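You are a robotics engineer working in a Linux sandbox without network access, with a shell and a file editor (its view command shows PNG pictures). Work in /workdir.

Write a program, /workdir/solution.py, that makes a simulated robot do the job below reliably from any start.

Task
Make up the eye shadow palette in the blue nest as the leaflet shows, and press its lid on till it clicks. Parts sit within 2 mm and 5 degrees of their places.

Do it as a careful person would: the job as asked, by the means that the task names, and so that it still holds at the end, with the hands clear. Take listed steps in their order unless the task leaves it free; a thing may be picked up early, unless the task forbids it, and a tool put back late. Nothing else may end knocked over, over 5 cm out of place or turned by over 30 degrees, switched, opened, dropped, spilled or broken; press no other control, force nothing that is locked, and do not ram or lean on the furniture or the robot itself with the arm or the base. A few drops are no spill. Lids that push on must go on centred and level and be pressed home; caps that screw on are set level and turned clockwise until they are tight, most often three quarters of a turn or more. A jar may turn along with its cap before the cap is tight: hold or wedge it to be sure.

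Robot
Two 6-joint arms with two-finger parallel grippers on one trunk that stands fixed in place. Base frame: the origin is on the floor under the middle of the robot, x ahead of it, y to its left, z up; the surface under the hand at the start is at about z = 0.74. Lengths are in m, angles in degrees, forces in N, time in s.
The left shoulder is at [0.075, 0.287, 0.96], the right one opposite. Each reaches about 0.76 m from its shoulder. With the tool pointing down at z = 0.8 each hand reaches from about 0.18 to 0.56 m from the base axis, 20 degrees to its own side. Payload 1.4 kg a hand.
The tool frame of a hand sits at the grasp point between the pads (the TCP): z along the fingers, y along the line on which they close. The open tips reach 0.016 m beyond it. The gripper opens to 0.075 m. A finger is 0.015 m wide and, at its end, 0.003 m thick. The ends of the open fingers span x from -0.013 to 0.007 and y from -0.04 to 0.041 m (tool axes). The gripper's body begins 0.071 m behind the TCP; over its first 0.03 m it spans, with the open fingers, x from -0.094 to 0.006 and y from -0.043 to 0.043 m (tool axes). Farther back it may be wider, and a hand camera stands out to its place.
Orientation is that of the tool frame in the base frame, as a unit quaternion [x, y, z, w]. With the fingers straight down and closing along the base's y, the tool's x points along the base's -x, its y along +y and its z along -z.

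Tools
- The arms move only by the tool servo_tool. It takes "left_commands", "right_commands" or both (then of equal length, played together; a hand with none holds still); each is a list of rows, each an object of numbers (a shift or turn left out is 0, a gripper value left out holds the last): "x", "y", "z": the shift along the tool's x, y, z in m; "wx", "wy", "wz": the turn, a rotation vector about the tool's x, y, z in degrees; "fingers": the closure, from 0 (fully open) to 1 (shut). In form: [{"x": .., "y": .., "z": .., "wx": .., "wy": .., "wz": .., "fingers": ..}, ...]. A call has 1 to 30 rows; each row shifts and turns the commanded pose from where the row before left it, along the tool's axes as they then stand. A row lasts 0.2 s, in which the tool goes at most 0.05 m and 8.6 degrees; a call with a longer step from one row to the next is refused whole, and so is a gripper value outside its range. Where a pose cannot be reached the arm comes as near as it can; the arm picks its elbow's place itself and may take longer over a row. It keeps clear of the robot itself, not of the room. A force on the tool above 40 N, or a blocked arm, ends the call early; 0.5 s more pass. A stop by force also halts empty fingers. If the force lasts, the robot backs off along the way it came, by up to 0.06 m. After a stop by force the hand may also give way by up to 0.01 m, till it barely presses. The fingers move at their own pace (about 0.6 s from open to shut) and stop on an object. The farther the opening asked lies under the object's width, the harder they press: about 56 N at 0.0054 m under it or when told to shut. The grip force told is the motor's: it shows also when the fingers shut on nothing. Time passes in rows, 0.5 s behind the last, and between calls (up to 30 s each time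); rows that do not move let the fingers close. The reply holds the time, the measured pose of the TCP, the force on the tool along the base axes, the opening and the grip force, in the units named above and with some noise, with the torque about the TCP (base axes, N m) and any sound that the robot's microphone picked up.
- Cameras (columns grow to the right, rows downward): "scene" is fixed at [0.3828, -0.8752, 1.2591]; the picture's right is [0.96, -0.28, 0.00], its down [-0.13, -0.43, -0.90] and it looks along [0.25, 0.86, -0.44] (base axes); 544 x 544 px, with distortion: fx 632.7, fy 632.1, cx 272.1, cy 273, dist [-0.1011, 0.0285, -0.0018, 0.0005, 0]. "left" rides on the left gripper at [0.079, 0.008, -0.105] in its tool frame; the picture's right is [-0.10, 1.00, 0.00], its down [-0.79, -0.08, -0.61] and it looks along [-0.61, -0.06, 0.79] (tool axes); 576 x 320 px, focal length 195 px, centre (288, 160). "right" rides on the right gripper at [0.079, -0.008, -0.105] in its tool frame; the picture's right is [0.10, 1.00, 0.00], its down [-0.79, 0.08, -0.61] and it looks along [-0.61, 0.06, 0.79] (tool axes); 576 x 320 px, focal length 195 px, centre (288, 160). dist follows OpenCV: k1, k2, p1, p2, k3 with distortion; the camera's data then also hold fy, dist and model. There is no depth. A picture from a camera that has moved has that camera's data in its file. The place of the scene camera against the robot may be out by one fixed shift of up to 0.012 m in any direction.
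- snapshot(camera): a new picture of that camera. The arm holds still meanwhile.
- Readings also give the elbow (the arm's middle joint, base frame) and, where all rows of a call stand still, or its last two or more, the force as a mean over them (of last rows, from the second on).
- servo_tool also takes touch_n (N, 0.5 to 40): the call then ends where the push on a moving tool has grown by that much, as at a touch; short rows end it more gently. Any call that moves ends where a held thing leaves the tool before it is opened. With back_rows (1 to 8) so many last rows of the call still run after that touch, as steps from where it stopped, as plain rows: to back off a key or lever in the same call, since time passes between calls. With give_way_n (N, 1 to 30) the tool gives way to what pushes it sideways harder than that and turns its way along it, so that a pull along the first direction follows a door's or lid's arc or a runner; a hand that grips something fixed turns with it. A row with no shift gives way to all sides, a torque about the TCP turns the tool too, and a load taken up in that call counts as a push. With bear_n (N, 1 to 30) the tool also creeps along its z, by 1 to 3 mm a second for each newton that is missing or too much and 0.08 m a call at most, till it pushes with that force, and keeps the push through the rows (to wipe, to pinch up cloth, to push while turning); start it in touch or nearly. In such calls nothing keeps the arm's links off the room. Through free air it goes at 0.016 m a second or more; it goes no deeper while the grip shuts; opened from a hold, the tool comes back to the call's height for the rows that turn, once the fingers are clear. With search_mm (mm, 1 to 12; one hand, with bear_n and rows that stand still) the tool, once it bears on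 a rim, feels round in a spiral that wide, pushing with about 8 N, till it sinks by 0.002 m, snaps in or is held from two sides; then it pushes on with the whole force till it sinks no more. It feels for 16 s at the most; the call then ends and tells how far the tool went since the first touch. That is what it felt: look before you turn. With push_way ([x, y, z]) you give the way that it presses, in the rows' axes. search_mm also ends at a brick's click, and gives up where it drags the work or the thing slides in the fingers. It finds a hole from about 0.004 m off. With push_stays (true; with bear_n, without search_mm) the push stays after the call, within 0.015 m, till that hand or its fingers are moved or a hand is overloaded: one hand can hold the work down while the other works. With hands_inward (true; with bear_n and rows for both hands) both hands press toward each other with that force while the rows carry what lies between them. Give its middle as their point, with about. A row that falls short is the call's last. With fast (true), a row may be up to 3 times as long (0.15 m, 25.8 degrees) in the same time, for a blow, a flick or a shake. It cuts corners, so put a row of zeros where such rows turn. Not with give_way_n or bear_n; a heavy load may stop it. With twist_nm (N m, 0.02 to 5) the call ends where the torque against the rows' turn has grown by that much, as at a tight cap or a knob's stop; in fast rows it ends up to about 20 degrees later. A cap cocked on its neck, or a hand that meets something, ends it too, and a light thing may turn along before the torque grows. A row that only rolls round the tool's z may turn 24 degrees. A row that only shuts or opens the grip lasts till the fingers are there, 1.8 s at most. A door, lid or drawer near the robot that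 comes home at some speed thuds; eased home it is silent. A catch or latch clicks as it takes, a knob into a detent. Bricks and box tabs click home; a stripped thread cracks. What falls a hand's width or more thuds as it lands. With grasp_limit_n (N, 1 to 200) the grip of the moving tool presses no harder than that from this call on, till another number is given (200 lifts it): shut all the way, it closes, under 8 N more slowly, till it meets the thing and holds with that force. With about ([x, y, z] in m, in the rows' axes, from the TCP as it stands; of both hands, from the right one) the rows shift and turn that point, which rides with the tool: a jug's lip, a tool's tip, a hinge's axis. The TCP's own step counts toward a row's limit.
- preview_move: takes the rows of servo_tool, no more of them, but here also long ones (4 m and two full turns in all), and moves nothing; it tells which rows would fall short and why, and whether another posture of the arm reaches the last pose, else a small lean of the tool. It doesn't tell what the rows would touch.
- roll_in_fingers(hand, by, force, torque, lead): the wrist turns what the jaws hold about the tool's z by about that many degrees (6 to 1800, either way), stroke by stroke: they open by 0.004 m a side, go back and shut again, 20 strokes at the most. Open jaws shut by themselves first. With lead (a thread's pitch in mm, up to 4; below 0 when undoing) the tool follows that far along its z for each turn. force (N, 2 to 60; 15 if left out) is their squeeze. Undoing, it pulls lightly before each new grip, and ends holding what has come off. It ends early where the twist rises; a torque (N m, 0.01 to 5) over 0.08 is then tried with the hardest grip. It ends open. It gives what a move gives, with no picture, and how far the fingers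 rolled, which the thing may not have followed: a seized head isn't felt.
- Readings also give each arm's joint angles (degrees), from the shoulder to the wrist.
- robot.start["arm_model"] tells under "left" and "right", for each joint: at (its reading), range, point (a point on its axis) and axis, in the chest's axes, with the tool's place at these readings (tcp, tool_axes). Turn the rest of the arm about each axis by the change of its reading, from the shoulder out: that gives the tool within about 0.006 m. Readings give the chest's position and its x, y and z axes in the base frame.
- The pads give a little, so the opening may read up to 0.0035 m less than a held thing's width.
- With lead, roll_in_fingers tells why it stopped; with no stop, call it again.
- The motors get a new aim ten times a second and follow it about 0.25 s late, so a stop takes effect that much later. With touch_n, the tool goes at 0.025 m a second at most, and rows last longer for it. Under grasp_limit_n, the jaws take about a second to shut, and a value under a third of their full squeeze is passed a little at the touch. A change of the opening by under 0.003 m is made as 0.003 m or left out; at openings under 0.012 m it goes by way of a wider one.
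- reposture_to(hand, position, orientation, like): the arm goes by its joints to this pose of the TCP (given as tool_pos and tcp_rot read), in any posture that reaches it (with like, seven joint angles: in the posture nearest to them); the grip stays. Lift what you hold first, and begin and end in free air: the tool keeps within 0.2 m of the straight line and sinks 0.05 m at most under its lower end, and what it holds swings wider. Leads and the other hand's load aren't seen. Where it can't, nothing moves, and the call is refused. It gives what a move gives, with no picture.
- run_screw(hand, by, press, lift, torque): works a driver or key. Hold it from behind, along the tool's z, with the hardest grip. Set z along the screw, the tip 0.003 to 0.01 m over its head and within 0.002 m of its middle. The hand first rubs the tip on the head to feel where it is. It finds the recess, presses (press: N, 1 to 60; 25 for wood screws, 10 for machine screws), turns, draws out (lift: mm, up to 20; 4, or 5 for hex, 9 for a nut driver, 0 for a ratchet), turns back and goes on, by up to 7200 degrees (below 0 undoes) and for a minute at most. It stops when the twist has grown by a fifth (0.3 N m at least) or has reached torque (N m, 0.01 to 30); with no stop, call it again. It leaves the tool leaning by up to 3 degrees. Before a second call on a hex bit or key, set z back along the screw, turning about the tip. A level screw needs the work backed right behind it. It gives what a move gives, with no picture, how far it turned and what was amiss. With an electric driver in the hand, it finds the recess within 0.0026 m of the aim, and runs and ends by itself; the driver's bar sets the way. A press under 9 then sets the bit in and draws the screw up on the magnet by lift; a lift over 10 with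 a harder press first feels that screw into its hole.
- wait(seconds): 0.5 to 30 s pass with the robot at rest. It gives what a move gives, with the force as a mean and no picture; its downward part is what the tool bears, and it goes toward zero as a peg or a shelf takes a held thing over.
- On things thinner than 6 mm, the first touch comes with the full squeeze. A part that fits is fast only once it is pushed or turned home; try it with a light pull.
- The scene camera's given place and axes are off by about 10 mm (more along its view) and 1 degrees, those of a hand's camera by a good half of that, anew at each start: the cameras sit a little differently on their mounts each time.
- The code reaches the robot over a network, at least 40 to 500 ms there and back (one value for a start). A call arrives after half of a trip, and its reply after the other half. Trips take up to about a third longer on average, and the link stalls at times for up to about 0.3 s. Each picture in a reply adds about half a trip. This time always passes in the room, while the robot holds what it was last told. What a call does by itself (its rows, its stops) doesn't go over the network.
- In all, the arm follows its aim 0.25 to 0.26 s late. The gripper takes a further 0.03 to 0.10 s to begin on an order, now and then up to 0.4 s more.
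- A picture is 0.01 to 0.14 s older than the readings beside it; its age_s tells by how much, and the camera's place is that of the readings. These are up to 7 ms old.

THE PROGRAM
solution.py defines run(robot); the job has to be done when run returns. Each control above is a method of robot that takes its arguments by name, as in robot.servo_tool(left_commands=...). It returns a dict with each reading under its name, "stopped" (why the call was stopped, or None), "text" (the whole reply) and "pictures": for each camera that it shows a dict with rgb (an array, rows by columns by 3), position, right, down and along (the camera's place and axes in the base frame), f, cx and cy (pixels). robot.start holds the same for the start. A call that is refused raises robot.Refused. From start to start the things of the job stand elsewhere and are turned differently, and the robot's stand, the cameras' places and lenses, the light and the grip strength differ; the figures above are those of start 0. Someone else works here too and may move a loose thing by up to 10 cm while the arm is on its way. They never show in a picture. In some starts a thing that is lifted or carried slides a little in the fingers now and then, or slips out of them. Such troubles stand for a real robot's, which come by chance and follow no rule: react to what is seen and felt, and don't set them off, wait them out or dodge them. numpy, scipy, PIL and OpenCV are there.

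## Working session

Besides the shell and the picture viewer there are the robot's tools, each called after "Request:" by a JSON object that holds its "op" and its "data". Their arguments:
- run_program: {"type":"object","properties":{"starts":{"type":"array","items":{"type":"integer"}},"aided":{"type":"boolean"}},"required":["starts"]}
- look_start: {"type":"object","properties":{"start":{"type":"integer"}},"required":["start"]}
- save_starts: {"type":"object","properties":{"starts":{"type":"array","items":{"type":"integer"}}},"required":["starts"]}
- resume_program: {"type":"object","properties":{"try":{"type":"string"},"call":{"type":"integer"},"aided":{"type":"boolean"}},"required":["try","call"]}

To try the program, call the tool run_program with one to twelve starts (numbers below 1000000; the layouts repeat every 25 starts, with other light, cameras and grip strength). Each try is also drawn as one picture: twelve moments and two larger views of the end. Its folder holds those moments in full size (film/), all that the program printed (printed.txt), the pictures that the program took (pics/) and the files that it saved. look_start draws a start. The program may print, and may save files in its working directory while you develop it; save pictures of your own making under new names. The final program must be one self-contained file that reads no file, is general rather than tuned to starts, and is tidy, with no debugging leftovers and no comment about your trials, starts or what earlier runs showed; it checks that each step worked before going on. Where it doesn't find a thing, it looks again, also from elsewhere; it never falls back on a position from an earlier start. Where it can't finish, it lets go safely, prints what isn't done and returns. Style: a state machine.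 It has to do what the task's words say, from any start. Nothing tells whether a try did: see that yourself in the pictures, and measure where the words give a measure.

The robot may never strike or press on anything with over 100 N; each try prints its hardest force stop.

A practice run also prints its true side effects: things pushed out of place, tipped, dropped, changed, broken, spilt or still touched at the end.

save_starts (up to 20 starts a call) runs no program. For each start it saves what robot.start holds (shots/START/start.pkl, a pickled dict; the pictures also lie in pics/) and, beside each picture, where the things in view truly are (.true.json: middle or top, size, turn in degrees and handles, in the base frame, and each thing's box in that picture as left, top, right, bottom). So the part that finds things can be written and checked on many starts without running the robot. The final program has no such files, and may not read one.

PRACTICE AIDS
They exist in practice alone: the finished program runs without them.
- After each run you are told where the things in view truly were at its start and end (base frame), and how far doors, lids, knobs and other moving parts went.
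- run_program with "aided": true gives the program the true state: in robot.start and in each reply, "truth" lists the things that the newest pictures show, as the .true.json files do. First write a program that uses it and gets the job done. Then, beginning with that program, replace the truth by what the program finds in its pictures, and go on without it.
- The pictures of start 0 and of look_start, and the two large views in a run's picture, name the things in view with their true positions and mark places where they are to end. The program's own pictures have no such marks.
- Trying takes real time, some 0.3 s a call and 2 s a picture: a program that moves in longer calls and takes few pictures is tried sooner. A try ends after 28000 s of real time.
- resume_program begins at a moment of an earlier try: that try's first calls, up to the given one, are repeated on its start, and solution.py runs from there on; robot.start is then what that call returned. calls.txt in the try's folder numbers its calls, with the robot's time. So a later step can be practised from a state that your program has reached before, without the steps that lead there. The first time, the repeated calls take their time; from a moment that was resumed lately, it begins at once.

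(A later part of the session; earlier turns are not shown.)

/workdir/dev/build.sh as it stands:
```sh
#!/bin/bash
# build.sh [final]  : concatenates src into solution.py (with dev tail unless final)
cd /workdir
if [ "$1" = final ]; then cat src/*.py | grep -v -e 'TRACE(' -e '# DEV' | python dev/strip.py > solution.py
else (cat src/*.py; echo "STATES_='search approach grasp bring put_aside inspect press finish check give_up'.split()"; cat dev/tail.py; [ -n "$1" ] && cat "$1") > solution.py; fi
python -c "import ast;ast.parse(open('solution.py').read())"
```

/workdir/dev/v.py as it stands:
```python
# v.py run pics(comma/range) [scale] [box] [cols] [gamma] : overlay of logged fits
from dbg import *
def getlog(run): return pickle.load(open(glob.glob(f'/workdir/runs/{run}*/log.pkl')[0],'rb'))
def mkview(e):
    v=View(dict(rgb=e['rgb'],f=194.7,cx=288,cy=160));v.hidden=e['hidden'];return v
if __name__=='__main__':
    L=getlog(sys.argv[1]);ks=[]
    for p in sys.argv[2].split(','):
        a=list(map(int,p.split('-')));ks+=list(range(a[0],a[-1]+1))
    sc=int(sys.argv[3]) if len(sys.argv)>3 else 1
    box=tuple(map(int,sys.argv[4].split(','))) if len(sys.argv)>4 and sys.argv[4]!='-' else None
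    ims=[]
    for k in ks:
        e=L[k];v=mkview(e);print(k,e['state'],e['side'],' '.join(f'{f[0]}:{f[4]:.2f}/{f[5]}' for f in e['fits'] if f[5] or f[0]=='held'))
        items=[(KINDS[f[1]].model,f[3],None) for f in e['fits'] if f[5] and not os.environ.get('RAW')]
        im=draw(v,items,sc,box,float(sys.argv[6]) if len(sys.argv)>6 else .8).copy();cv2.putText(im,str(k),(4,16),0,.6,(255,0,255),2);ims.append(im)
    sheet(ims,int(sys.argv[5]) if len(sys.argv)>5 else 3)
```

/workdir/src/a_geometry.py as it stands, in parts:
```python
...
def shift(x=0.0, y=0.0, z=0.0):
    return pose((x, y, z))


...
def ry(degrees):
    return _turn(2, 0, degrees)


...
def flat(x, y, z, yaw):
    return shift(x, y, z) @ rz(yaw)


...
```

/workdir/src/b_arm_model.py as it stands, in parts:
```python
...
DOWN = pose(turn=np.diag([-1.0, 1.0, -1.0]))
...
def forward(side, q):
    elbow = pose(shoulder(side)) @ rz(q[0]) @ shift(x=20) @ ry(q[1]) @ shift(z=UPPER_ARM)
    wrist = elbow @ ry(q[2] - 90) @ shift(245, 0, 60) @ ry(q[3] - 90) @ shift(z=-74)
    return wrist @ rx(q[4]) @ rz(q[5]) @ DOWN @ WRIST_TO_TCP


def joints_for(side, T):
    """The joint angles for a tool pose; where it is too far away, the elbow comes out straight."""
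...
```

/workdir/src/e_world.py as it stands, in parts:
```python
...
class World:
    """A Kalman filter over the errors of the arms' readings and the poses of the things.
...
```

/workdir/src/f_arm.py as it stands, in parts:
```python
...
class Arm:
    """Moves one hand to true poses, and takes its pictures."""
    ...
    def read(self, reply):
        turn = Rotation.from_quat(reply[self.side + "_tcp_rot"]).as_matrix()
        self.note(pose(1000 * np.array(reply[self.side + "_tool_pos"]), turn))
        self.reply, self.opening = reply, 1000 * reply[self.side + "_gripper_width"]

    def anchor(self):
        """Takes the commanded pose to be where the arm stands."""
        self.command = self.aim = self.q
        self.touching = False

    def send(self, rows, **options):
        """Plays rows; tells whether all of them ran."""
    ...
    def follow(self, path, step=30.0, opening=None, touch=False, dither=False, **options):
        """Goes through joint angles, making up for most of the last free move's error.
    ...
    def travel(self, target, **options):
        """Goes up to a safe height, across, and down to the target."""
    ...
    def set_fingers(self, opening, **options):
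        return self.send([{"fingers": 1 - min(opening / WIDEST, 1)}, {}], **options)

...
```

Request:
{"op": "run_program", "data": {"starts": [3,1], "aided": true}}

```text
start 3: the program ran to its end; ended at 313 s after 197 calls; force stops 0; side effects: none; picture: runs/021_start3/film.png
truly, at the start (base frame, m): palette nest middle [0.439, -0.026, 0.748], turned 49.0 degrees; palette case middle [0.413, 0.27, 0.757], turned -70.0 degrees; palette insert middle [0.496, 0.3, 0.757], turned -70.0 degrees; eye shadow pan middle [0.619, -0.268, 0.756], turned -93.0 degrees; eye shadow pan middle [0.616, -0.336, 0.756], turned -93.0 degrees; eye shadow pan middle [0.613, -0.403, 0.756], turned -93.0 degrees; eye shadow pan middle [0.54, -0.264, 0.756], turned -93.0 degrees; eye shadow pan middle [0.536, -0.332, 0.756], turned -93.0 degrees; eye shadow pan middle [0.533, -0.4, 0.756], turned -93.0 degrees; shadow applicator middle [0.451, -0.328, 0.756], turned -93.0 degrees; palette lid middle [0.579, 0.331, 0.757], turned -70.0 degrees; yellow t-shirt middle [0.31, -0.686, 0.775], its own corners (two of the hem, then the upper outer ends) [[0.305, -0.767, 0.742], [0.287, -0.691, 0.741], [0.408, -0.67, 0.741], [0.237, -0.747, 0.743]], the middle of its top edge [0.362, -0.594, 0.742], 17% lying open; first palette tray middle [0.496, 0.3, 0.75], turned -70.0 degrees; second palette tray middle [0.531, -0.332, 0.746], turned -93.0 degrees
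truly, at the end (base frame, m): palette nest middle [0.439, -0.026, 0.748], turned 49.0 degrees; palette case middle [0.433, -0.021, 0.757], turned -131.0 degrees; palette insert middle [0.434, -0.022, 0.761], turned 49.0 degrees; eye shadow pan middle [0.619, -0.268, 0.756], turned -93.0 degrees; eye shadow pan middle [0.628, -0.336, 0.754], turned -93.0 degrees; eye shadow pan middle [0.613, -0.403, 0.756], turned -93.0 degrees; eye shadow pan middle [0.54, -0.264, 0.756], turned -93.0 degrees; eye shadow pan middle [0.536, -0.332, 0.756], turned -93.0 degrees; eye shadow pan middle [0.533, -0.4, 0.756], turned -93.0 degrees; shadow applicator middle [0.451, -0.328, 0.756], turned -93.0 degrees; palette lid middle [0.579, 0.331, 0.757], turned -70.0 degrees; first palette tray middle [0.496, 0.3, 0.75], turned -70.0 degrees; second palette tray middle [0.531, -0.332, 0.746], turned -93.0 degrees; yellow t-shirt middle [0.31, -0.686, 0.775], its own corners (two of the hem, then the upper outer ends) [[0.305, -0.767, 0.742], [0.287, -0.691, 0.741], [0.408, -0.67, 0.741], [0.237, -0.747, 0.743]], the middle of its top edge [0.362, -0.594, 0.742], 17% lying open; gift box middle [0.19, 0.74, 0.885], turned 0.0 degrees
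truly, parts that move: gift box lid turns from 0 (shut) to 115 (open) degrees: 110 at the start, 110 to 110 on the way, 110 at the end
.2  0.3] 8.7
  off [-1.  -0.4 -1.   0.1 -0.1  0.4] 1.0
  off [-0.6 -1.2  1.  -0.  -0.1  0.1] -1.0
[grasp case c27 p13]
  width 55.199999999999996 33.2 moved [ 1.  -0.6 -0.6]
  rise -1.8
  in hand [-0.8 -0.3 -0.2 -0.2 -0.1  0.3]
[bring case c32 p14]
   STOP 33 stopped in row 6 (left hand): the held thing left the tool; the commanded pose is now the measured one
The case left the fingers.
[search case c36 p15]
  plan left 0 True (180, 0, 0, 14)
[approach case c40 p17]
  off [ 0.8  0.7 -8.  -0.1 -0.2  0.1] 8.0
  off [ 0.5  0.7 -0.8  0.2  0.   0. ] 0.8
[grasp case c48 p21]
  width 55.0 26.8 moved [ 1.4 -0.1 -0.3]
  rise -0.2
  in hand [-1.  -0.2 -0.8 -0.4 -0.2 -0. ]
[bring case c53 p22]
  down  [ 0.6 -1.1  3.3 -0.2  0.1 -0.1] [3.5 3.3 3.1 3.3] [-2.0, 1.4, 0.8] [0. 0. 0.]
  down  [ 0.9 -0.2  1.5 -0.1 -0.8  0. ] [0.4 2.8 2.6 0.2] [-0.3, -0.5, 2.8] [-0.4  0.7  0.1]
  down  [-0.2 -0.3  0.8  0.6 -0.2 -0.3] [0.3 0.8 1.4 0.9] [0.1, 0.3, 1.3] [-1.   0.9  0. ]
  lies  [-0.2 -0.2  0.1  0.3  0.2 -0.2]
  plan left 0 True (0, 0, 0, 14)
[approach insert c66 p28]
  off [ 0.2  1.2 -9.2 -0.4 -0.2 -0.3] 9.2
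  off [ 1.3 -0.2 -0.1  0.1  0.  -0.2] 0.1
[grasp insert c74 p32]
  width 48.0 33.6 moved [ 1.5 -0.6 -0.7]
  rise -1.1
  in hand [ 0.1  0.2  0.2  1.2  0.1 -0. ]
[bring insert c79 p33]
  down  [ 1.  -3.1  5.4 -0.6 -0.  -0.1] [5.7 5.7 5.2 5.2] [0.0, 0.7, 4.4] [0. 0. 0.]
  down  [-0.8 -0.1  1.4 -0.2 -0.1  0.1] [1.3 1.6 1.4 1.2] [-0.3, 1.0, 1.9] [-0.6  2.   0. ]
  lies  [-0.2 -1.1 -0.3  0.1 -0.1  0.4]
[search cream c91 p38]
  plan right 8 True (270, 16, 0, 0)
[approach cream c96 p40]
  felt 14.5 1.5
  off [ 1.8 -1.5  2.5 -0.1  0.4  0.2] -2.9
  off [ 3.3 -1.3  3.9 -0.1  0.4  0.1] -4.6
  off [-0.  -1.8  0.2  0.3 -0.1 -0. ] -0.2
  off [ 0.9 -0.4  0.8  0.3 -0.  -0.1] -1.0
[grasp cream c111 p47]
  width 20.0 27.8 moved [1.6 0.8 3.5]
  rise 2.3
  off [-2.3  0.8 -2.8 -0.  -0.1 -0.2] 3.3
  off [ 4.7  1.3  4.9 -0.1  0.8  0. ] -6.1
  off [ 2.7  1.2  2.4 -0.1  0.5 -0.1] -3.0
  off [-0.7  1.  -0.4 -0.2  0.1 -0. ] 0.6
[grasp cream c123 p51]
  width 19.8 27.1 moved [1.4 0.9 4.2]
  rise 4.5
  off [ 4.3  0.3  4.2 -0.4  0.9 -0.1] -5.2
[search cream c131 p53]
  plan right 9 True (270, 16, 0, 0)
[approach cream c135 p55]
  felt 16.2 -0.2
  off [-1.8 -1.  -2.5 -0.3 -0.  -0. ] 2.9
  off [ 1.9 -1.1  2.3 -0.3  0.3  0.1] -2.7
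  off [-1.1 -0.2  0.2 -0.2 -0.3 -0.1] 0.1
[grasp cream c148 p61]
  width 19.8 26.6 moved [1.9 0.6 4. ]
  rise 3.9
[search cream c154 p62]
Not done: the cream is nowhere to be seen

start 1: the program ran to its end; ended at 670 s after 394 calls; force stops 0; side effects: palette brown is still touched; picture: runs/021_start1/film.png
truly, at the start (base frame, m): palette nest middle [0.409, -0.007, 0.748], turned -50.0 degrees; palette case middle [0.467, 0.409, 0.757], turned -106.0 degrees; palette insert middle [0.552, 0.385, 0.757], turned -106.0 degrees; eye shadow pan middle [0.619, -0.257, 0.756], turned -106.0 degrees; eye shadow pan middle [0.6, -0.322, 0.756], turned -106.0 degrees; eye shadow pan middle [0.581, -0.388, 0.756], turned -106.0 degrees; eye shadow pan middle [0.542, -0.235, 0.756], turned -106.0 degrees; eye shadow pan middle [0.523, -0.301, 0.756], turned -106.0 degrees; eye shadow pan middle [0.505, -0.366, 0.756], turned -106.0 degrees; shadow applicator middle [0.441, -0.277, 0.756], turned -106.0 degrees; palette lid middle [0.636, 0.36, 0.757], turned -106.0 degrees; gift box middle [0.19, 0.74, 0.885], turned 0.0 degrees; yellow t-shirt middle [0.31, -0.686, 0.775], its own corners (two of the hem, then the upper outer ends) [[0.305, -0.767, 0.742], [0.287, -0.691, 0.741], [0.408, -0.67, 0.741], [0.237, -0.747, 0.743]], the middle of its top edge [0.362, -0.594, 0.742], 17% lying open; gift box lid middle [0.19, 0.817, 0.977], turned to 110.0 degrees (shut 0.0, open 115.0); small parcel middle [0.4, 0.8, 0.9], turned 0.0 degrees; first palette tray middle [0.552, 0.385, 0.75], turned -106.0 degrees
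truly, at the end (base frame, m): palette nest middle [0.409, -0.007, 0.748], turned -50.0 degrees; palette case middle [0.416, -0.002, 0.757], turned 130.0 degrees; palette insert middle [0.416, -0.002, 0.761], turned -50.0 degrees; eye shadow pan middle [0.432, -0.005, 0.768], turned -50.0 degrees; eye shadow pan middle [0.38, 0.052, 0.765], turned -50.0 degrees; eye shadow pan middle [0.582, -0.388, 0.756], turned -106.0 degrees; eye shadow pan middle [0.398, 0.032, 0.765], turned 130.0 degrees; eye shadow pan middle [0.523, -0.301, 0.756], turned -106.0 degrees; eye shadow pan middle [0.413, 0.012, 0.765], turned 130.0 degrees; shadow applicator middle [0.442, -0.277, 0.756], turned -106.0 degrees; palette lid middle [0.636, 0.36, 0.757], turned -106.0 degrees; second palette tray middle [0.518, -0.299, 0.746], turned -106.0 degrees; first palette tray middle [0.552, 0.385, 0.75], turned -106.0 degrees; gift box middle [0.19, 0.74, 0.885], turned 0.0 degrees; gift box lid middle [0.19, 0.817, 0.977], turned to 110.0 degrees (shut 0.0, open 115.0); small parcel middle [0.4, 0.8, 0.9], turned 0.0 degrees
truly, parts that move: gift box lid turns from 0 (shut) to 115 (open) degrees: 110 at the start, 110 to 110 on the way, 110 at the end
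-0.2] -3.3
  off [-0.4 -0.  -0.5  0.1  0.1  0.2] 0.6
[grasp brown c314 p128]
  width 20.0 18.1 moved [1.4 0.2 1.3]
  rise 2.0
  off [ 2.8 -0.9  2.5  0.3  0.2  0.1] -3.4
  off [ 0.1 -0.1 -0.2  0.3  0.1  0.1] 0.1
[grasp brown c322 p130]
  width 20.0 17.5 moved [0.6 0.1 1.6]
  rise 2.2
  off [-0.8  0.4 -0.7 -0.  -0.  -0.2] 0.9
  off [-0.2  0.3 -0.4  0.   0.  -0.2] 0.4
[grasp brown c330 p132]
  width 20.0 18.0 moved [ 0.6 -0.4  0.7]
  rise 1.4
  off [ 0.6 -0.3  0.3  0.2 -0.1 -0.1] -0.5
[grasp brown c336 p133]
  width 20.0 17.8 moved [0.5 0.4 1.9]
  rise 1.2
  in hand [ 0.  -2.8  1.3  0.1  0.   0. ]
[bring brown c341 p134]
  down  [-3.6  5.   7.5  0.9  0.1  0.7] [7.3 7.3 7.7 7.7] [0.4, -0.1, 3.6] [0. 0. 0.]
  down  [-1.7  1.4  7.3  0.8  0.3  0.3] [7.2 7.1 7.5 7.6] [-1.0, -0.2, 4.5] [ 2.3 -3.  -0.4]
  down  [ 0.3 -2.7  4.9  4.4  0.3  0. ] [4.  3.9 5.9 6. ] [-1.9, -1.2, 3.2] [ 3.  -3.  -0.6]
  down  [ 0.8  1.3  6.4  0.5  0.4 -0.2] [6.3 6.2 6.4 6.5] [-0.9, 0.3, 3.8] [ 2.8 -1.2 -0.7]
  down  [ 0.8 -2.3  4.9  2.9  0.2 -0.3] [4.3 4.2 5.5 5.6] [-0.3, -1.3, 2.7] [ 2.3 -2.1 -0.6]
  down  [0.1 1.  5.6 0.4 0.3 0.1] [5.6 5.5 5.6 5.7] [-0.7, -0.8, 2.9] [ 1.8 -0.6 -0.4]
  down  [ 0.3 -1.1  6.  -0.1  0.2 -0. ] [6.  6.  5.9 6. ] [0.0, 0.1, 4.8] [ 1.7 -1.2 -0.4]
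  down  [ 0.8 -0.4  5.9  0.1  0.3 -0.1] [6.  5.9 5.9 6. ] [-0.3, -1.0, 3.8] [ 1.5 -0.5 -0.4]
  down  [ 0.6  1.5  5.9  0.2  0.3 -0. ] [5.9 5.8 5.9 6. ] [-0.9, 1.0, 3.4] [ 1.  -0.3 -0.3]
  down  [ 0.8 -1.9  5.   3.7  0.2  0.1] [4.2 4.1 5.8 5.9] [0.5, -0.2, 5.0] [ 0.5 -1.3 -0.3]
  down  [ 0.1  1.3  6.5  0.3  0.2 -0. ] [6.5 6.4 6.5 6.6] [-0.1, -0.3, 3.2] [ 0.  -0.  -0.4]
  down  [-0.   0.1  6.1  0.1  0.3 -0.2] [6.2 6.1 6.1 6.2] [0.2, 0.0, 4.2] [-0.1 -0.8 -0.4]
  down  [ 0.7 -1.5  5.   3.7  0.1  0.1] [4.2 4.1 5.8 5.9] [-1.1, -0.1, 4.6] [-0.1 -0.9 -0.3]
  down  [ 0.2 -0.6  5.7  0.   0.4 -0.3] [5.7 5.6 5.6 5.7] [-1.5, 0.3, 4.1] [-0.5  0.1 -0.3]
  down  [ 0.7 -0.2  5.   3.7  0.3  0.2] [4.2 4.1 5.8 5.8] [-1.6, -1.0, 5.0] [-0.6  0.5 -0.1]
  down  [ 0.1  0.4  4.9  2.9  0.5 -0.1] [4.3 4.1 5.4 5.6] [-0.2, 0.1, 4.7] [-1.1  0.6 -0.3]
  down  [-0.6  0.4  5.4  0.2  0.5  0. ] [5.5 5.3 5.4 5.6] [-0.1, 0.4, 4.7] [-1.1  0.4 -0.2]
  down  [-0.4  0.9  5.4  0.6  0.4 -0.1] [5.4 5.2 5.5 5.6] [0.1, 1.0, 5.3] [-0.8  0.1 -0.2]
  down  [-0.4  0.1  5.7  0.3  0.4  0. ] [5.7 5.6 5.7 5.9] [2.1, 1.8, 4.7] [-0.5 -0.5 -0.2]
  down  [-0.8  0.2  5.5  0.3  0.5  0.1] [5.5 5.3 5.5 5.7] [0.2, 0.6, 3.4] [-0.3 -0.6 -0.2]
Not done: too many tries to seat the brown
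```

```bash
cd /workdir; cut -c1-130 runs/021_start1/printed.txt | sed -n 1,135p; cd dev; python v.py 021_start1 132-137 4 200,110,180,150 3
```

```text
[search nest c0 p0]
[search case c6 p3]
  plan left 0 True (0, 0, 0, 14)
[approach case c10 p5]
  off [ 0.4 -0.1 -7.7  0.1  0.4 -0.3] 7.7
  off [-0.1 -1.2 -0.2  0.1 -0.  -0.1] 0.2
[grasp case c18 p9]
  width 55.300000000000004 17.5 moved [ 1.  -1.1 -0.2]
  rise -0.1
  in hand [-0.3  0.2 -0.5 -1.9 -0.2  0.1]
[bring case c23 p10]
  down  [-0.6  2.2  5.  -0.4  0.3  0.3] [5.7 4.7 4.3 5.4] [-2.0, 1.1, 4.1] [0. 0. 0.]
  down  [-0.8  0.4  0.8  0.8  0.1 -0. ] [0.6 0.4 1.1 1.3] [1.0, -0.5, 4.0] [ 0.4 -1.4 -0.2]
  lies  [-0.5  0.2  0.7  0.5  0.2 -0. ]
  plan left 12 True (0, 0, 0, 14)
[approach insert c34 p15]
  off [ 0.2 -0.5 -8.3 -0.3  0.   0.3] 8.3
  off [-0.7 -0.9 -0.4  0.1  0.   0.2] 0.4
[grasp insert c42 p19]
  width 47.9 17.4 moved [2.  0.  0.5]
  rise 0.1
  in hand [-0.   0.1 -0.4 -0.1  0.1  0.2]
[bring insert c47 p20]
  down  [ 1.9  0.2  0.4 -0.1 -0.5  0.1] [-0.3  1.1  1.1 -0.3] [1.1, 0.4, 0.4] [0. 0. 0.]
  lies  [ 1.9  0.1 -0.2  0.4  0.   0.1]
  plan left 0 True (0, 0, 0, 0)
[approach cream c57 p24]
  felt 4.3 2.7
  off [-1.4  0.5 -1.6 -0.4  0.4 -0.3] 1.6
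  off [-1.6 -1.5 -1.   0.1  0.3 -0.3] 1.0
  off [-0.7 -0.7 -0.1  0.   0.1 -0.1] 0.1
[grasp cream c70 p30]
  width 22.700000000000003 0.1 moved [ 0.7 -0.7 -0.2]
[search cream c74 p30]
  plan right 8 True (90, 16, 0, 0)
[approach cream c92 p39]
  felt 13.0 3.0
  off [ 2.9 -0.5  2.5 -0.1  0.4 -0.2] -3.3
  off [ 1.5 -0.1  2.7 -0.2  0.1 -0.3] -3.0
  off [-1.   0.3 -1.5 -0.3 -0.  -0.1] 1.7
  off [-0.9  0.2 -0.8 -0.3 -0.  -0. ] 1.1
[grasp cream c107 p46]
  width 20.0 16.3 moved [0.8 0.7 1.8]
  rise 2.5
  off [ 4.4 -0.5  5.2 -0.   0.4  0.2] -6.3
  off [ 2.3 -0.   1.7 -0.1  0.4  0.1] -2.2
  off [-1.7  0.6 -2.  -0.2 -0.   0.2] 2.4
  off [ 1.7 -1.4  1.6  0.2  0.1  0.2] -2.0
  off [ 0.1 -0.9 -0.1  0.1 -0.  -0.1] 0.1
[grasp cream c121 p51]
  width 20.0 18.0 moved [1.5 0.1 2.4]
  rise 2.3
  off [ 0.  -0.1  0.8  0.1  0.  -0.3] -0.8
  off [ 0.   0.1  1.   0.1  0.1 -0.3] -0.9
  off [ 0.3  0.5  1.2 -0.1  0.1  0.1] -1.2
  off [ 2.  -0.1  1.6  0.1  0.2  0. ] -2.0
  off [ 2.2 -0.1  1.3  0.   0.3  0. ] -1.9
  off [-2.4  0.8 -2.3 -0.2 -0.5  0.1] 2.8
  off [-1.2  0.4 -1.6 -0.1 -0.2  0.2] 1.8
  off [-0.3  0.3 -1.4 -0.1 -0.1  0.1] 1.4
[grasp cream c141 p59]
  width 16.9 0.0 moved [1.4 0.4 3. ]
[search cream c145 p59]
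  plan right 8 True (270, 16, 0, 0)
[approach cream c149 p61]
  felt 13.8 2.2
  off [ 2.8 -0.2  3.5  0.2  0.5 -0. ] -4.2
  off [ 2.2 -0.   2.2  0.1  0.3 -0.1] -2.7
  off [ 1.3 -0.5  2.4  0.1  0.  -0.1] -2.6
  off [ 0.7 -0.4  1.   0.1  0.  -0.2] -1.2
  off [-2.2  0.5 -2.5 -0.  -0.3  0.2] 3.0
  off [-0.8  0.4 -1.3 -0.  -0.1  0.2] 1.5
  off [ 1.   0.   0.2 -0.   0.1  0. ] -0.5
[grasp cream c170 p71]
  width 20.0 16.7 moved [ 2.9 -0.1  4.8]
  rise 3.0
  off [ 3.5 -0.3  4.6  0.1  0.4  0.1] -5.4
  off [ 1.6 -0.1  1.2  0.   0.4  0. ] -1.6
  off [ 0.7 -0.1  0.7 -0.   0.  -0.3] -0.9
[grasp cream c180 p74]
  width 20.2 18.5 moved [0.7 0.6 1.3]
  rise 0.2
  in hand [ 0.  -1.8  0.6  0.   0.  -0. ]
[bring cream c185 p75]
  down  [-3.2 -0.2  4.4  0.2  0.3  0.8] [4.4 4.3 4.4 4.5] [-1.0, -1.6, 4.3] [0. 0. 0.]
  down  [-2.3  1.6  4.6  0.2  0.5  0.3] [4.6 4.4 4.5 4.7] [-0.1, 0.5, 3.8] [ 2.1  0.1 -0.5]
  down  [-1.8 -0.9  4.3  0.1  0.5  0.1] [4.4 4.2 4.2 4.4] [0.3, -1.2, 6.3] [ 3.  -0.9 -0.7]
  down  [-0.9 -0.7  3.9  0.   0.4 -0.1] [3.9 3.8 3.8 3.9] [-0.6, -0.7, 4.4] [ 3.  -0.3 -0.8]
  down  [-0.3 -0.7  1.5  0.1  0.4 -0.2] [1.6 1.4 1.5 1.6] [0.5, 1.0, 3.4] [ 3.   0.1 -0.7]
  lies  [-0.2  0.4  0.7  0.6  0.3  0.4]
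  plan right 0 True (0, 0, 0, 0)
[approach pink c203 p83]
  felt 15.1 0.9
  off [ 1.2  1.7  2.8 -0.5  0.2 -0.1] -2.8
  off [-0.1 -0.6  0.5 -0.2  0.  -0.1] -0.5
[grasp pink c214 p88]
  width 25.4 19.7 moved [ 0.5  1.1 -0.5]
  rise -1.2
  in hand [0.4 0.  0.  0.  0.1 0. ]
[bring pink c219 p89]
  down  [-2.7  0.9  6.8  0.1  0.   0.4] [6.8 6.8 6.9 6.9] [-0.4, -0.7, 1.6] [0. 0. 0.]
  down  [-2.1  0.9  3.6 -0.  -0.2  0.1] [3.6 3.7 3.7 3.6] [-0.3, 0.1, 3.0] [ 1.7 -0.6 -0.3]
  down  [-1.7  0.9  3.1 -0.1  0.2  0.1] [3.1 3.  3.  3.1] [-1.2, -0.8, 2.4] [ 3.  -1.1 -0.4]
  down  [-1.7  0.5  3.1 -0.1  0.3 -0. ] [3.1 3.  3.  3.1] [0.0, 0.7, 3.8] [ 3.  -1.7 -0.4]
  down  [-1.7 -0.3  3.  -0.1  0.4 -0. ] [3.1 3.  2.9 3.1] [-1.7, -0.2, 2.0] [ 3.  -2.  -0.4]
  down  [-1.7  0.1  2.9  0.   0.3 -0. ] [3.  2.9 2.9 3. ] [0.0, 0.3, 5.4] [ 3.  -1.8 -0.3]
  lies  [0.1 0.2 0.  0.2 0.7 0.4]
[search gold c239 p98]
  plan right 0 True (0, 0, 0, 0)
[approach gold c243 p100]
  felt 14.2 1.8
  off [ 0.6  2.7  0.9 -0.6  0.1 -0. ] -0.9
  off [ 0.4  0.2  2.6  0.   0.1 -0. ] -2.6
  off [ 0.1  0.1  2.5  0.   0.1 -0.1] -2.5
  off [ 0.2  0.3  2.3 -0.   0.1 -0.1] -2.3
  off [ 0.2  1.1  1.6 -0.2  0.2 -0.1] -1.6
  off [-0.1 -0.7 -1.  -0.   0.2 -0.1] 1.0
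[grasp gold c262 p109]
  width 25.0 17.2 moved [0.3 1.1 2.3]
  rise 3.4
  off [ 0.1  0.6 -1.1  0.1  0.2  0.2] 1.1
  off [ 0.2  0.7 -1.1  0.3  0.2  0.2] 1.1
  off [-0.2 -0.1 -1.6  0.4 -0.  -0.1] 1.6
  off [-0.3 -1.5 -2.7  0.4  0.  -0. ] 2.7
  off [-0.3 -1.3 -1.9  0.5  0.   0. ] 1.9
  off [ 0.7  0.3  0.1 -0.1  0.   0.1] -0.1
[grasp gold c278 p115]
  width 25.4 19.7 moved [0.9 1.6 1. ]
  rise 0.7
  in hand [ 2.5 -0.   0.1  0.   0.1  0. ]
[bring gold c283 p116]
  down  [-1.9 -0.1  2.7  0.4 -0.4  0.1] [2.5 2.7 2.9 2.7] [-0.8, -0.4, 2.7] [0. 0. 0.]
  lies  [-0.4 -0.7 -0.9 -0.2  0.9 -0.8]
  plan right 13 True (270, 22, 0, 0)
[approach brown c293 p120]
132 grasp brown right brown:0.78/22 purple:1.00/52 green:1.00/42
133 grasp brown right held:1.00/15
134 bring brown right held:1.00/16 nest:0.98/592 insert:1.00/235 cream:0.94/30 pink:1.00/29 gold:1.00/29
135 bring brown right held:0.59/9 held:0.60/10 nest:0.93/585 case:1.00/6 insert:1.00/202 cream:1.00/31 pink:1.00/29 gold:1.00/28
136 bring brown right held:0.59/9 held:0.56/9 nest:0.92/603 insert:1.00/196 cream:0.75/25 pink:1.00/30 gold:1.00/23
137 bring brown right held:0.48/7 held:0.50/8 nest:0.91/586 insert:1.00/182 cream:0.75/23 pink:1.00/28 gold:1.00/21
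```

View /tmp/a.png

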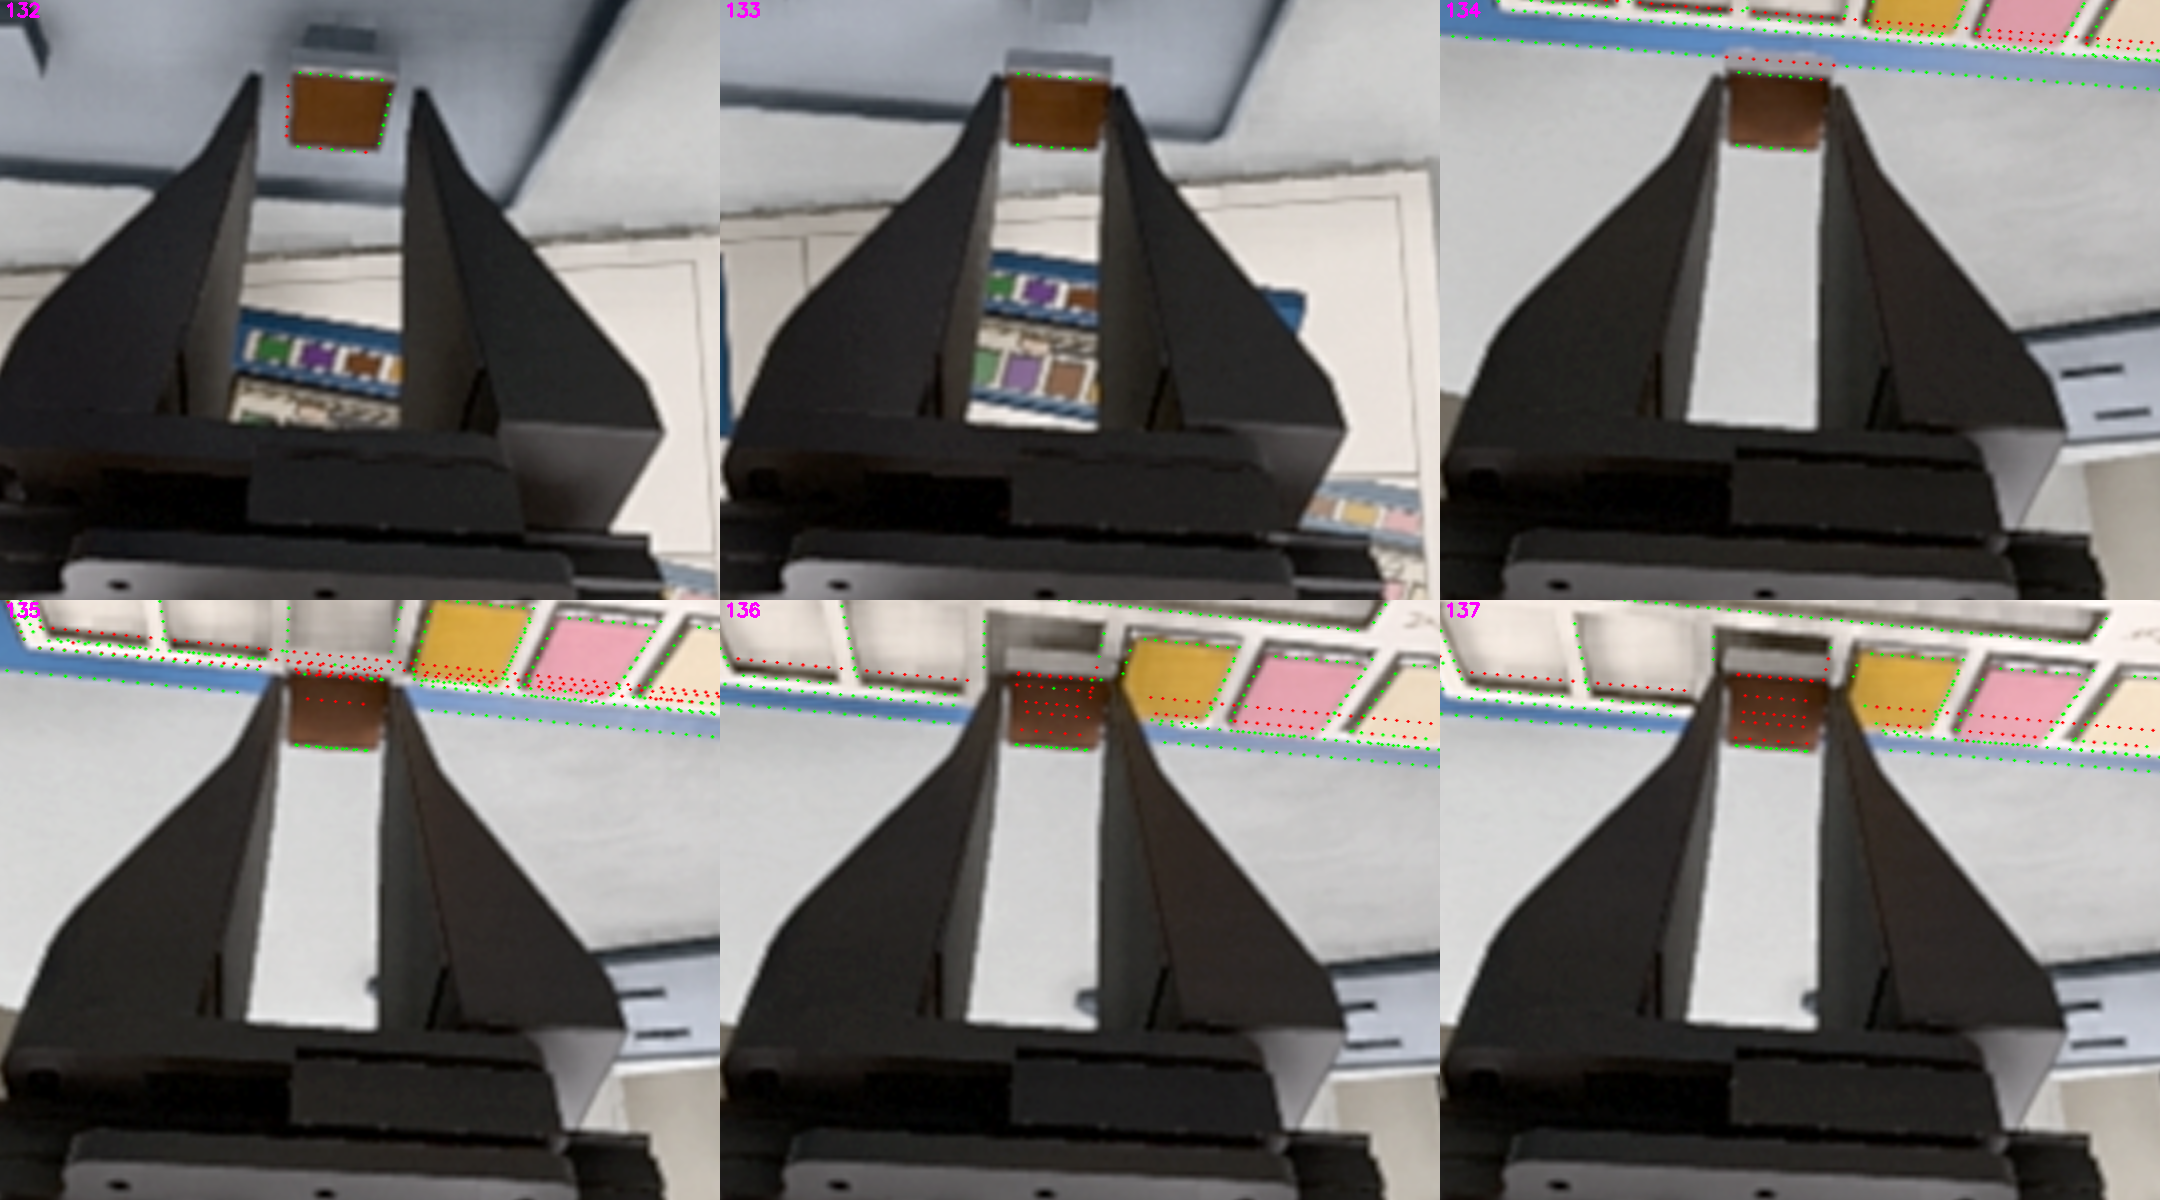

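```bash
cd /workdir; cat > dev/x3.py <<'EOF'
def run(robot):
    np.set_printoptions(precision=2, suppress=True, linewidth=170)
    w=World(); a=Arm(robot,w,'right')
    def raw(*Ts,step=4,**k):
        a.aim=a.command; a.touching=True
        a.follow([joints_for('right',T) for T in Ts],step,**k)
    def rep(tag,T):
        d=(forward('right',a.q)-T)[:3,3]; print(tag.ljust(12),d,a.q-joints_for('right',T))
    for T in (flat(616,-336,830,0)@DOWN@ry(-16), flat(430,-20,830,40)@DOWN):
        a.travel(T,opening=38)
        for h in (18,-18):
            raw(shift(z=h)@T,T); rep('from %d'%h,T)
            for o in (22,38,22):
                a.set_fingers(o); rep(' fingers',T)
            raw(shift(z=h)@T,T); rep('from %d'%h,T)
            for o in range(2):
                a.send([{}]*10); rep(' still',T)
            for o in range(2):
                a.send([{'fingers':.5},{'fingers':.6}]*5); rep(' wiggle',T)
EOF
dev/build.sh dev/x3.py
```

```text
(no output)
```

Request:
{"op": "run_program", "data": {"starts": [3], "aided": true}}

```text
start 3: the program ran to its end; ended at 104 s after 38 calls; force stops 0; side effects: none; picture: runs/022_start3/film.png
truly, at the start (base frame, m): palette nest middle [0.439, -0.026, 0.748], turned 49.0 degrees; palette case middle [0.413, 0.27, 0.757], turned -70.0 degrees; palette insert middle [0.496, 0.3, 0.757], turned -70.0 degrees; eye shadow pan middle [0.619, -0.268, 0.756], turned -93.0 degrees; eye shadow pan middle [0.616, -0.336, 0.756], turned -93.0 degrees; eye shadow pan middle [0.613, -0.403, 0.756], turned -93.0 degrees; eye shadow pan middle [0.54, -0.264, 0.756], turned -93.0 degrees; eye shadow pan middle [0.536, -0.332, 0.756], turned -93.0 degrees; eye shadow pan middle [0.533, -0.4,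 0.756], turned -93.0 degrees; shadow applicator middle [0.451, -0.328, 0.756], turned -93.0 degrees; palette lid middle [0.579, 0.331, 0.757], turned -70.0 degrees; yellow t-shirt middle [0.31, -0.686, 0.775], its own corners (two of the hem, then the upper outer ends) [[0.305, -0.767, 0.742], [0.287, -0.691, 0.741], [0.408, -0.67, 0.741], [0.237, -0.747, 0.743]], the middle of its top edge [0.362, -0.594, 0.742], 17% lying open; first palette tray middle [0.496, 0.3, 0.75], turned -70.0 degrees; second palette tray middle [0.531, -0.332, 0.746], turned -93.0 degrees
truly, at the end (base frame, m): palette nest middle [0.439, -0.026, 0.748], turned 49.0 degrees; palette case middle [0.413, 0.27, 0.757], turned -70.0 degrees; palette insert middle [0.496, 0.3, 0.757], turned -70.0 degrees; eye shadow pan middle [0.619, -0.268, 0.756], turned -93.0 degrees; eye shadow pan middle [0.616, -0.336, 0.756], turned -93.0 degrees; eye shadow pan middle [0.613, -0.403, 0.756], turned -93.0 degrees; eye shadow pan middle [0.54, -0.264, 0.756], turned -93.0 degrees; eye shadow pan middle [0.536, -0.332, 0.756], turned -93.0 degrees; eye shadow pan middle [0.533, -0.4, 0.756], turned -93.0 degrees; shadow applicator middle [0.451, -0.328, 0.756], turned -93.0 degrees; palette lid middle [0.579, 0.331, 0.757], turned -70.0 degrees; second palette tray middle [0.531, -0.332, 0.746], turned -93.0 degrees; first palette tray middle [0.496, 0.3, 0.75], turned -70.0 degrees
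-21.5   0.6 -19.1] [-0.12  0.04  3.63 -0.06  0.14  0.14]
 fingers     [-20.7   0.6 -17.8] [-0.08  0.02  3.38 -0.02  0.03  0.11]
 fingers     [-28.03   1.01 -27.82] [-0.08  2.79  0.    2.79  0.    0.13]
 fingers     [-17.6   0.3 -11.4] [-0.08 -3.01  8.12 -3.    0.    0.1 ]
from 18      [-20.2   0.3 -15.6] [-0.12 -2.52  8.04 -2.61  0.07  0.14]
 still       [-20.3   0.3 -15.7] [-0.12 -2.69  8.41 -2.81  0.07  0.14]
 still       [-20.4   0.3 -15.8] [-0.12 -2.85  8.75 -2.99  0.07  0.14]
 wiggle      [-19.9   0.4 -16.5] [-0.11  0.23  2.67  0.25  0.04  0.02]
 wiggle      [-20.1   0.4 -16.4] [-0.11 -0.45  4.02 -0.42  0.04  0.02]
from -18     [-21.2   0.  -20.5] [-0.16 -0.93  5.92 -1.5   0.02 -0.04]
 fingers     [-22.4  -0.1 -21.3] [-0.13 -0.64  5.52 -1.05 -0.12 -0.05]
 fingers     [-22.9   0.2 -21. ] [-0.1  -0.63  5.41 -0.85 -0.14 -0.08]
 fingers     [-20.7  -0.1 -16.9] [-0.1  -1.02  5.28 -1.02 -0.21 -0.08]
from -18     [-22.39   0.62 -20.45] [-0.05  1.97  0.    1.97 -0.15 -0.13]
 still       [-22.91   0.65 -20.53] [-0.05  1.97  0.    2.09 -0.16 -0.12]
 still       [-22.9    0.64 -20.61] [-0.05  1.98  0.    2.08 -0.16 -0.12]
 wiggle      [-17.    0.1 -10.6] [-0.06 -0.15  2.12  0.24 -0.13  0.1 ]
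 wiggle      [-17.9   0.4 -14.6] [-0.03 -0.69  4.13 -0.88 -0.17 -0.04]
from 18      [-1.  -1.2 -1.1] [-0.06  0.23 -0.11  0.35  0.03 -0.06]
 fingers     [-1.  -1.5 -1.1] [-0.1   0.15  0.04  0.28  0.03 -0.13]
 fingers     [-0.9 -1.4 -1. ] [-0.08  0.21 -0.1   0.36  0.03 -0.04]
 fingers     [-0.8 -1.6 -1. ] [-0.12  0.19 -0.06  0.34  0.03 -0.11]
from 18      [ 0.  -1.1  0.2] [-0.15  0.33 -0.63  0.62  0.1  -0.08]
 still       [ 0.  -1.1  0.2] [-0.15  0.33 -0.63  0.62  0.1  -0.08]
 still       [ 0.  -1.1  0.2] [-0.15  0.33 -0.63  0.62  0.1  -0.08]
 wiggle      [ 1.1 -0.2  1. ] [-0.05  0.19 -0.6   0.34 -0.14  0.03]
 wiggle      [-0.1 -0.9 -1.9] [-0.04 -0.18  0.79 -0.58 -0.11  0.03]
from -18     [ 0.7 -0.6 -3.2] [-0.06  0.    0.71 -0.79 -0.14  0.04]
 fingers     [ 0.7 -0.3 -1.8] [-0.03  0.06  0.29 -0.42 -0.14  0.01]
 fingers     [ 1.   0.  -1.4] [-0.01  0.03  0.23 -0.44 -0.18 -0.  ]
 fingers     [ 0.2 -0.9 -1.7] [-0.06 -0.08  0.55 -0.43 -0.11  0.05]
from -18     [-0.  -0.9 -2.8] [-0.06  0.08  0.52 -0.45 -0.08  0.04]
 still       [ 0.  -0.8 -2.6] [-0.04 -0.11  0.8  -0.66 -0.11  0.02]
 still       [ 0.1 -0.8 -2.5] [-0.04 -0.07  0.72 -0.61 -0.11  0.03]
 wiggle      [-1.5 -1.7 -1.7] [-0.02 -0.01  0.5   0.02 -0.08  0.01]
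 wiggle      [ 0.1 -0.6  1.2] [-0.03 -0.08 -0.11  0.22 -0.11  0.01]
```

```bash
cd /workdir; cat runs/022*/printed.txt
```

```text
from 18      [-21.5   0.6 -19.1] [-0.12  0.04  3.63 -0.06  0.14  0.14]
 fingers     [-20.7   0.6 -17.8] [-0.08  0.02  3.38 -0.02  0.03  0.11]
 fingers     [-28.03   1.01 -27.82] [-0.08  2.79  0.    2.79  0.    0.13]
 fingers     [-17.6   0.3 -11.4] [-0.08 -3.01  8.12 -3.    0.    0.1 ]
from 18      [-20.2   0.3 -15.6] [-0.12 -2.52  8.04 -2.61  0.07  0.14]
 still       [-20.3   0.3 -15.7] [-0.12 -2.69  8.41 -2.81  0.07  0.14]
 still       [-20.4   0.3 -15.8] [-0.12 -2.85  8.75 -2.99  0.07  0.14]
 wiggle      [-19.9   0.4 -16.5] [-0.11  0.23  2.67  0.25  0.04  0.02]
 wiggle      [-20.1   0.4 -16.4] [-0.11 -0.45  4.02 -0.42  0.04  0.02]
from -18     [-21.2   0.  -20.5] [-0.16 -0.93  5.92 -1.5   0.02 -0.04]
 fingers     [-22.4  -0.1 -21.3] [-0.13 -0.64  5.52 -1.05 -0.12 -0.05]
 fingers     [-22.9   0.2 -21. ] [-0.1  -0.63  5.41 -0.85 -0.14 -0.08]
 fingers     [-20.7  -0.1 -16.9] [-0.1  -1.02  5.28 -1.02 -0.21 -0.08]
from -18     [-22.39   0.62 -20.45] [-0.05  1.97  0.    1.97 -0.15 -0.13]
 still       [-22.91   0.65 -20.53] [-0.05  1.97  0.    2.09 -0.16 -0.12]
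 still       [-22.9    0.64 -20.61] [-0.05  1.98  0.    2.08 -0.16 -0.12]
 wiggle      [-17.    0.1 -10.6] [-0.06 -0.15  2.12  0.24 -0.13  0.1 ]
 wiggle      [-17.9   0.4 -14.6] [-0.03 -0.69  4.13 -0.88 -0.17 -0.04]
from 18      [-1.  -1.2 -1.1] [-0.06  0.23 -0.11  0.35  0.03 -0.06]
 fingers     [-1.  -1.5 -1.1] [-0.1   0.15  0.04  0.28  0.03 -0.13]
 fingers     [-0.9 -1.4 -1. ] [-0.08  0.21 -0.1   0.36  0.03 -0.04]
 fingers     [-0.8 -1.6 -1. ] [-0.12  0.19 -0.06  0.34  0.03 -0.11]
from 18      [ 0.  -1.1  0.2] [-0.15  0.33 -0.63  0.62  0.1  -0.08]
 still       [ 0.  -1.1  0.2] [-0.15  0.33 -0.63  0.62  0.1  -0.08]
 still       [ 0.  -1.1  0.2] [-0.15  0.33 -0.63  0.62  0.1  -0.08]
 wiggle      [ 1.1 -0.2  1. ] [-0.05  0.19 -0.6   0.34 -0.14  0.03]
 wiggle      [-0.1 -0.9 -1.9] [-0.04 -0.18  0.79 -0.58 -0.11  0.03]
from -18     [ 0.7 -0.6 -3.2] [-0.06  0.    0.71 -0.79 -0.14  0.04]
 fingers     [ 0.7 -0.3 -1.8] [-0.03  0.06  0.29 -0.42 -0.14  0.01]
 fingers     [ 1.   0.  -1.4] [-0.01  0.03  0.23 -0.44 -0.18 -0.  ]
 fingers     [ 0.2 -0.9 -1.7] [-0.06 -0.08  0.55 -0.43 -0.11  0.05]
from -18     [-0.  -0.9 -2.8] [-0.06  0.08  0.52 -0.45 -0.08  0.04]
 still       [ 0.  -0.8 -2.6] [-0.04 -0.11  0.8  -0.66 -0.11  0.02]
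 still       [ 0.1 -0.8 -2.5] [-0.04 -0.07  0.72 -0.61 -0.11  0.03]
 wiggle      [-1.5 -1.7 -1.7] [-0.02 -0.01  0.5   0.02 -0.08  0.01]
 wiggle      [ 0.1 -0.6  1.2] [-0.03 -0.08 -0.11  0.22 -0.11  0.01]
```

```bash
cd /workdir; cat > dev/x3.py <<'EOF'
def run(robot):
    np.set_printoptions(precision=2, suppress=True, linewidth=170)
    w=World(); a=Arm(robot,w,'right')
    def raw(*Ts,step=4,**k):
        a.aim=a.command; a.touching=True
        a.follow([joints_for('right',T) for T in Ts],step,**k)
    def at(T): return (forward('right',a.q)-T)[:3,3]
    def stat(tag,L):
        L=np.array(L); print(tag.ljust(14),'mean',L.mean(0),'sd',L.std(0))
    T=flat(590,-170,790,20)@DOWN@ry(-22)
    print(joints_for('right',T))
    a.travel(T,opening=36)
    for name,rows in dict(plain=[{'fingers':.7},{}],tiny=[{'fingers':.7,'z':.0002},{},{},{},{}],push=[{'fingers':.7,'z':.001},{},{},{},{}]).items():
        A=[];B=[]
        for k in range(8):
            raw(shift(z=16)@T,T,opening=36); p=at(T); A.append(p)
            a.send(rows); B.append(at(T)-p)
            if 'z' in rows[0]: a.send([{'z':-rows[0]['z']}])
        stat(name+' land',A); stat(name+' close',B)
    A=[]
    def rp(T):
        a.read(robot.reposture_to(hand='right',position=(T[:3,3]/1000).tolist(),orientation=Rotation.from_matrix(T[:3,:3]).as_quat().tolist())); a.anchor()
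    for k in range(8):
        t=a.reply['time_s']; rp(shift(z=16)@T); rp(T); A.append(at(T))
    stat('reposture',A); print(a.reply['time_s']-t, np.array(A))
EOF
dev/build.sh dev/x3.py
```

```text
(no output)
```

Request:
{"op": "run_program", "data": {"starts": [3], "aided": true}}

```text
start 3: the program ran to its end; ended at 135 s after 81 calls; force stops 0; side effects: none; picture: runs/023_start3/film.png
truly, at the start (base frame, m): palette nest middle [0.439, -0.026, 0.748], turned 49.0 degrees; palette case middle [0.413, 0.27, 0.757], turned -70.0 degrees; palette insert middle [0.496, 0.3, 0.757], turned -70.0 degrees; eye shadow pan middle [0.619, -0.268, 0.756], turned -93.0 degrees; eye shadow pan middle [0.616, -0.336, 0.756], turned -93.0 degrees; eye shadow pan middle [0.613, -0.403, 0.756], turned -93.0 degrees; eye shadow pan middle [0.54, -0.264, 0.756], turned -93.0 degrees; eye shadow pan middle [0.536, -0.332, 0.756], turned -93.0 degrees; eye shadow pan middle [0.533, -0.4, 0.756], turned -93.0 degrees; shadow applicator middle [0.451, -0.328, 0.756], turned -93.0 degrees; palette lid middle [0.579, 0.331, 0.757], turned -70.0 degrees; yellow t-shirt middle [0.31, -0.686, 0.775], its own corners (two of the hem, then the upper outer ends) [[0.305, -0.767, 0.742], [0.287, -0.691, 0.741], [0.408, -0.67, 0.741], [0.237, -0.747, 0.743]], the middle of its top edge [0.362, -0.594, 0.742], 17% lying open; first palette tray middle [0.496, 0.3, 0.75], turned -70.0 degrees; second palette tray middle [0.531, -0.332, 0.746], turned -93.0 degrees
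truly, at the end (base frame, m): palette nest middle [0.439, -0.026, 0.748], turned 49.0 degrees; palette case middle [0.413, 0.27, 0.757], turned -70.0 degrees; palette insert middle [0.496, 0.3, 0.757], turned -70.0 degrees; eye shadow pan middle [0.619, -0.268, 0.756], turned -93.0 degrees; eye shadow pan middle [0.616, -0.336, 0.756], turned -93.0 degrees; eye shadow pan middle [0.613, -0.403, 0.756], turned -93.0 degrees; eye shadow pan middle [0.54, -0.264, 0.756], turned -93.0 degrees; eye shadow pan middle [0.536, -0.332, 0.756], turned -93.0 degrees; eye shadow pan middle [0.533, -0.4, 0.756], turned -93.0 degrees; shadow applicator middle [0.451, -0.328, 0.756], turned -93.0 degrees; palette lid middle [0.579, 0.331, 0.757], turned -70.0 degrees; second palette tray middle [0.531, -0.332, 0.746], turned -93.0 degrees; palette leaflet middle [0.808, -0.404, 0.873], turned -90.0 degrees; first palette tray middle [0.496, 0.3, 0.75], turned -70.0 degrees
[13.53 61.17 55.87 41.08  2.42  6.01]
plain land     mean [ 1.3  -0.01  3.6 ] sd [0.84 0.35 1.47]
plain close    mean [-0.64 -0.19 -2.12] sd [0.84 0.44 1.93]
tiny land      mean [1.59 0.15 2.89] sd [0.66 0.3  0.95]
tiny close     mean [-0.27 -0.1  -2.02] sd [0.73 0.29 0.9 ]
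push land      mean [1.75 0.15 2.44] sd [0.56 0.15 0.89]
push close     mean [ 0.08  0.15 -2.31] sd [0.61 0.25 1.11]
reposture      mean [1.36 0.15 4.02] sd [0.76 0.52 1.13]
1.5999999999999943 [[-0.2  0.6  1.6]
 [ 1.2  0.5  3.7]
 [ 1.6  0.4  4.6]
 [ 0.7 -0.8  3.2]
 [ 2.5 -0.3  5.6]
 [ 1.9  0.6  4.8]
 [ 1.6  0.6  4.3]
 [ 1.6 -0.4  4.4]]
```

```bash
cd /workdir
cd dev; python v.py 021_start1 24-26,29 2 - 2
```

```text
24 approach cream left nest:0.96/407 case:0.81/11 insert:1.00/211 cream:1.00/31
25 approach cream left nest:0.95/404 case:0.69/11 insert:0.99/210 cream:0.90/32
26 approach cream left nest:0.95/404 case:0.75/18 insert:1.00/209 cream:0.87/33
29 approach cream left nest:0.95/410 case:0.80/18 insert:1.00/204 cream:0.97/37
```

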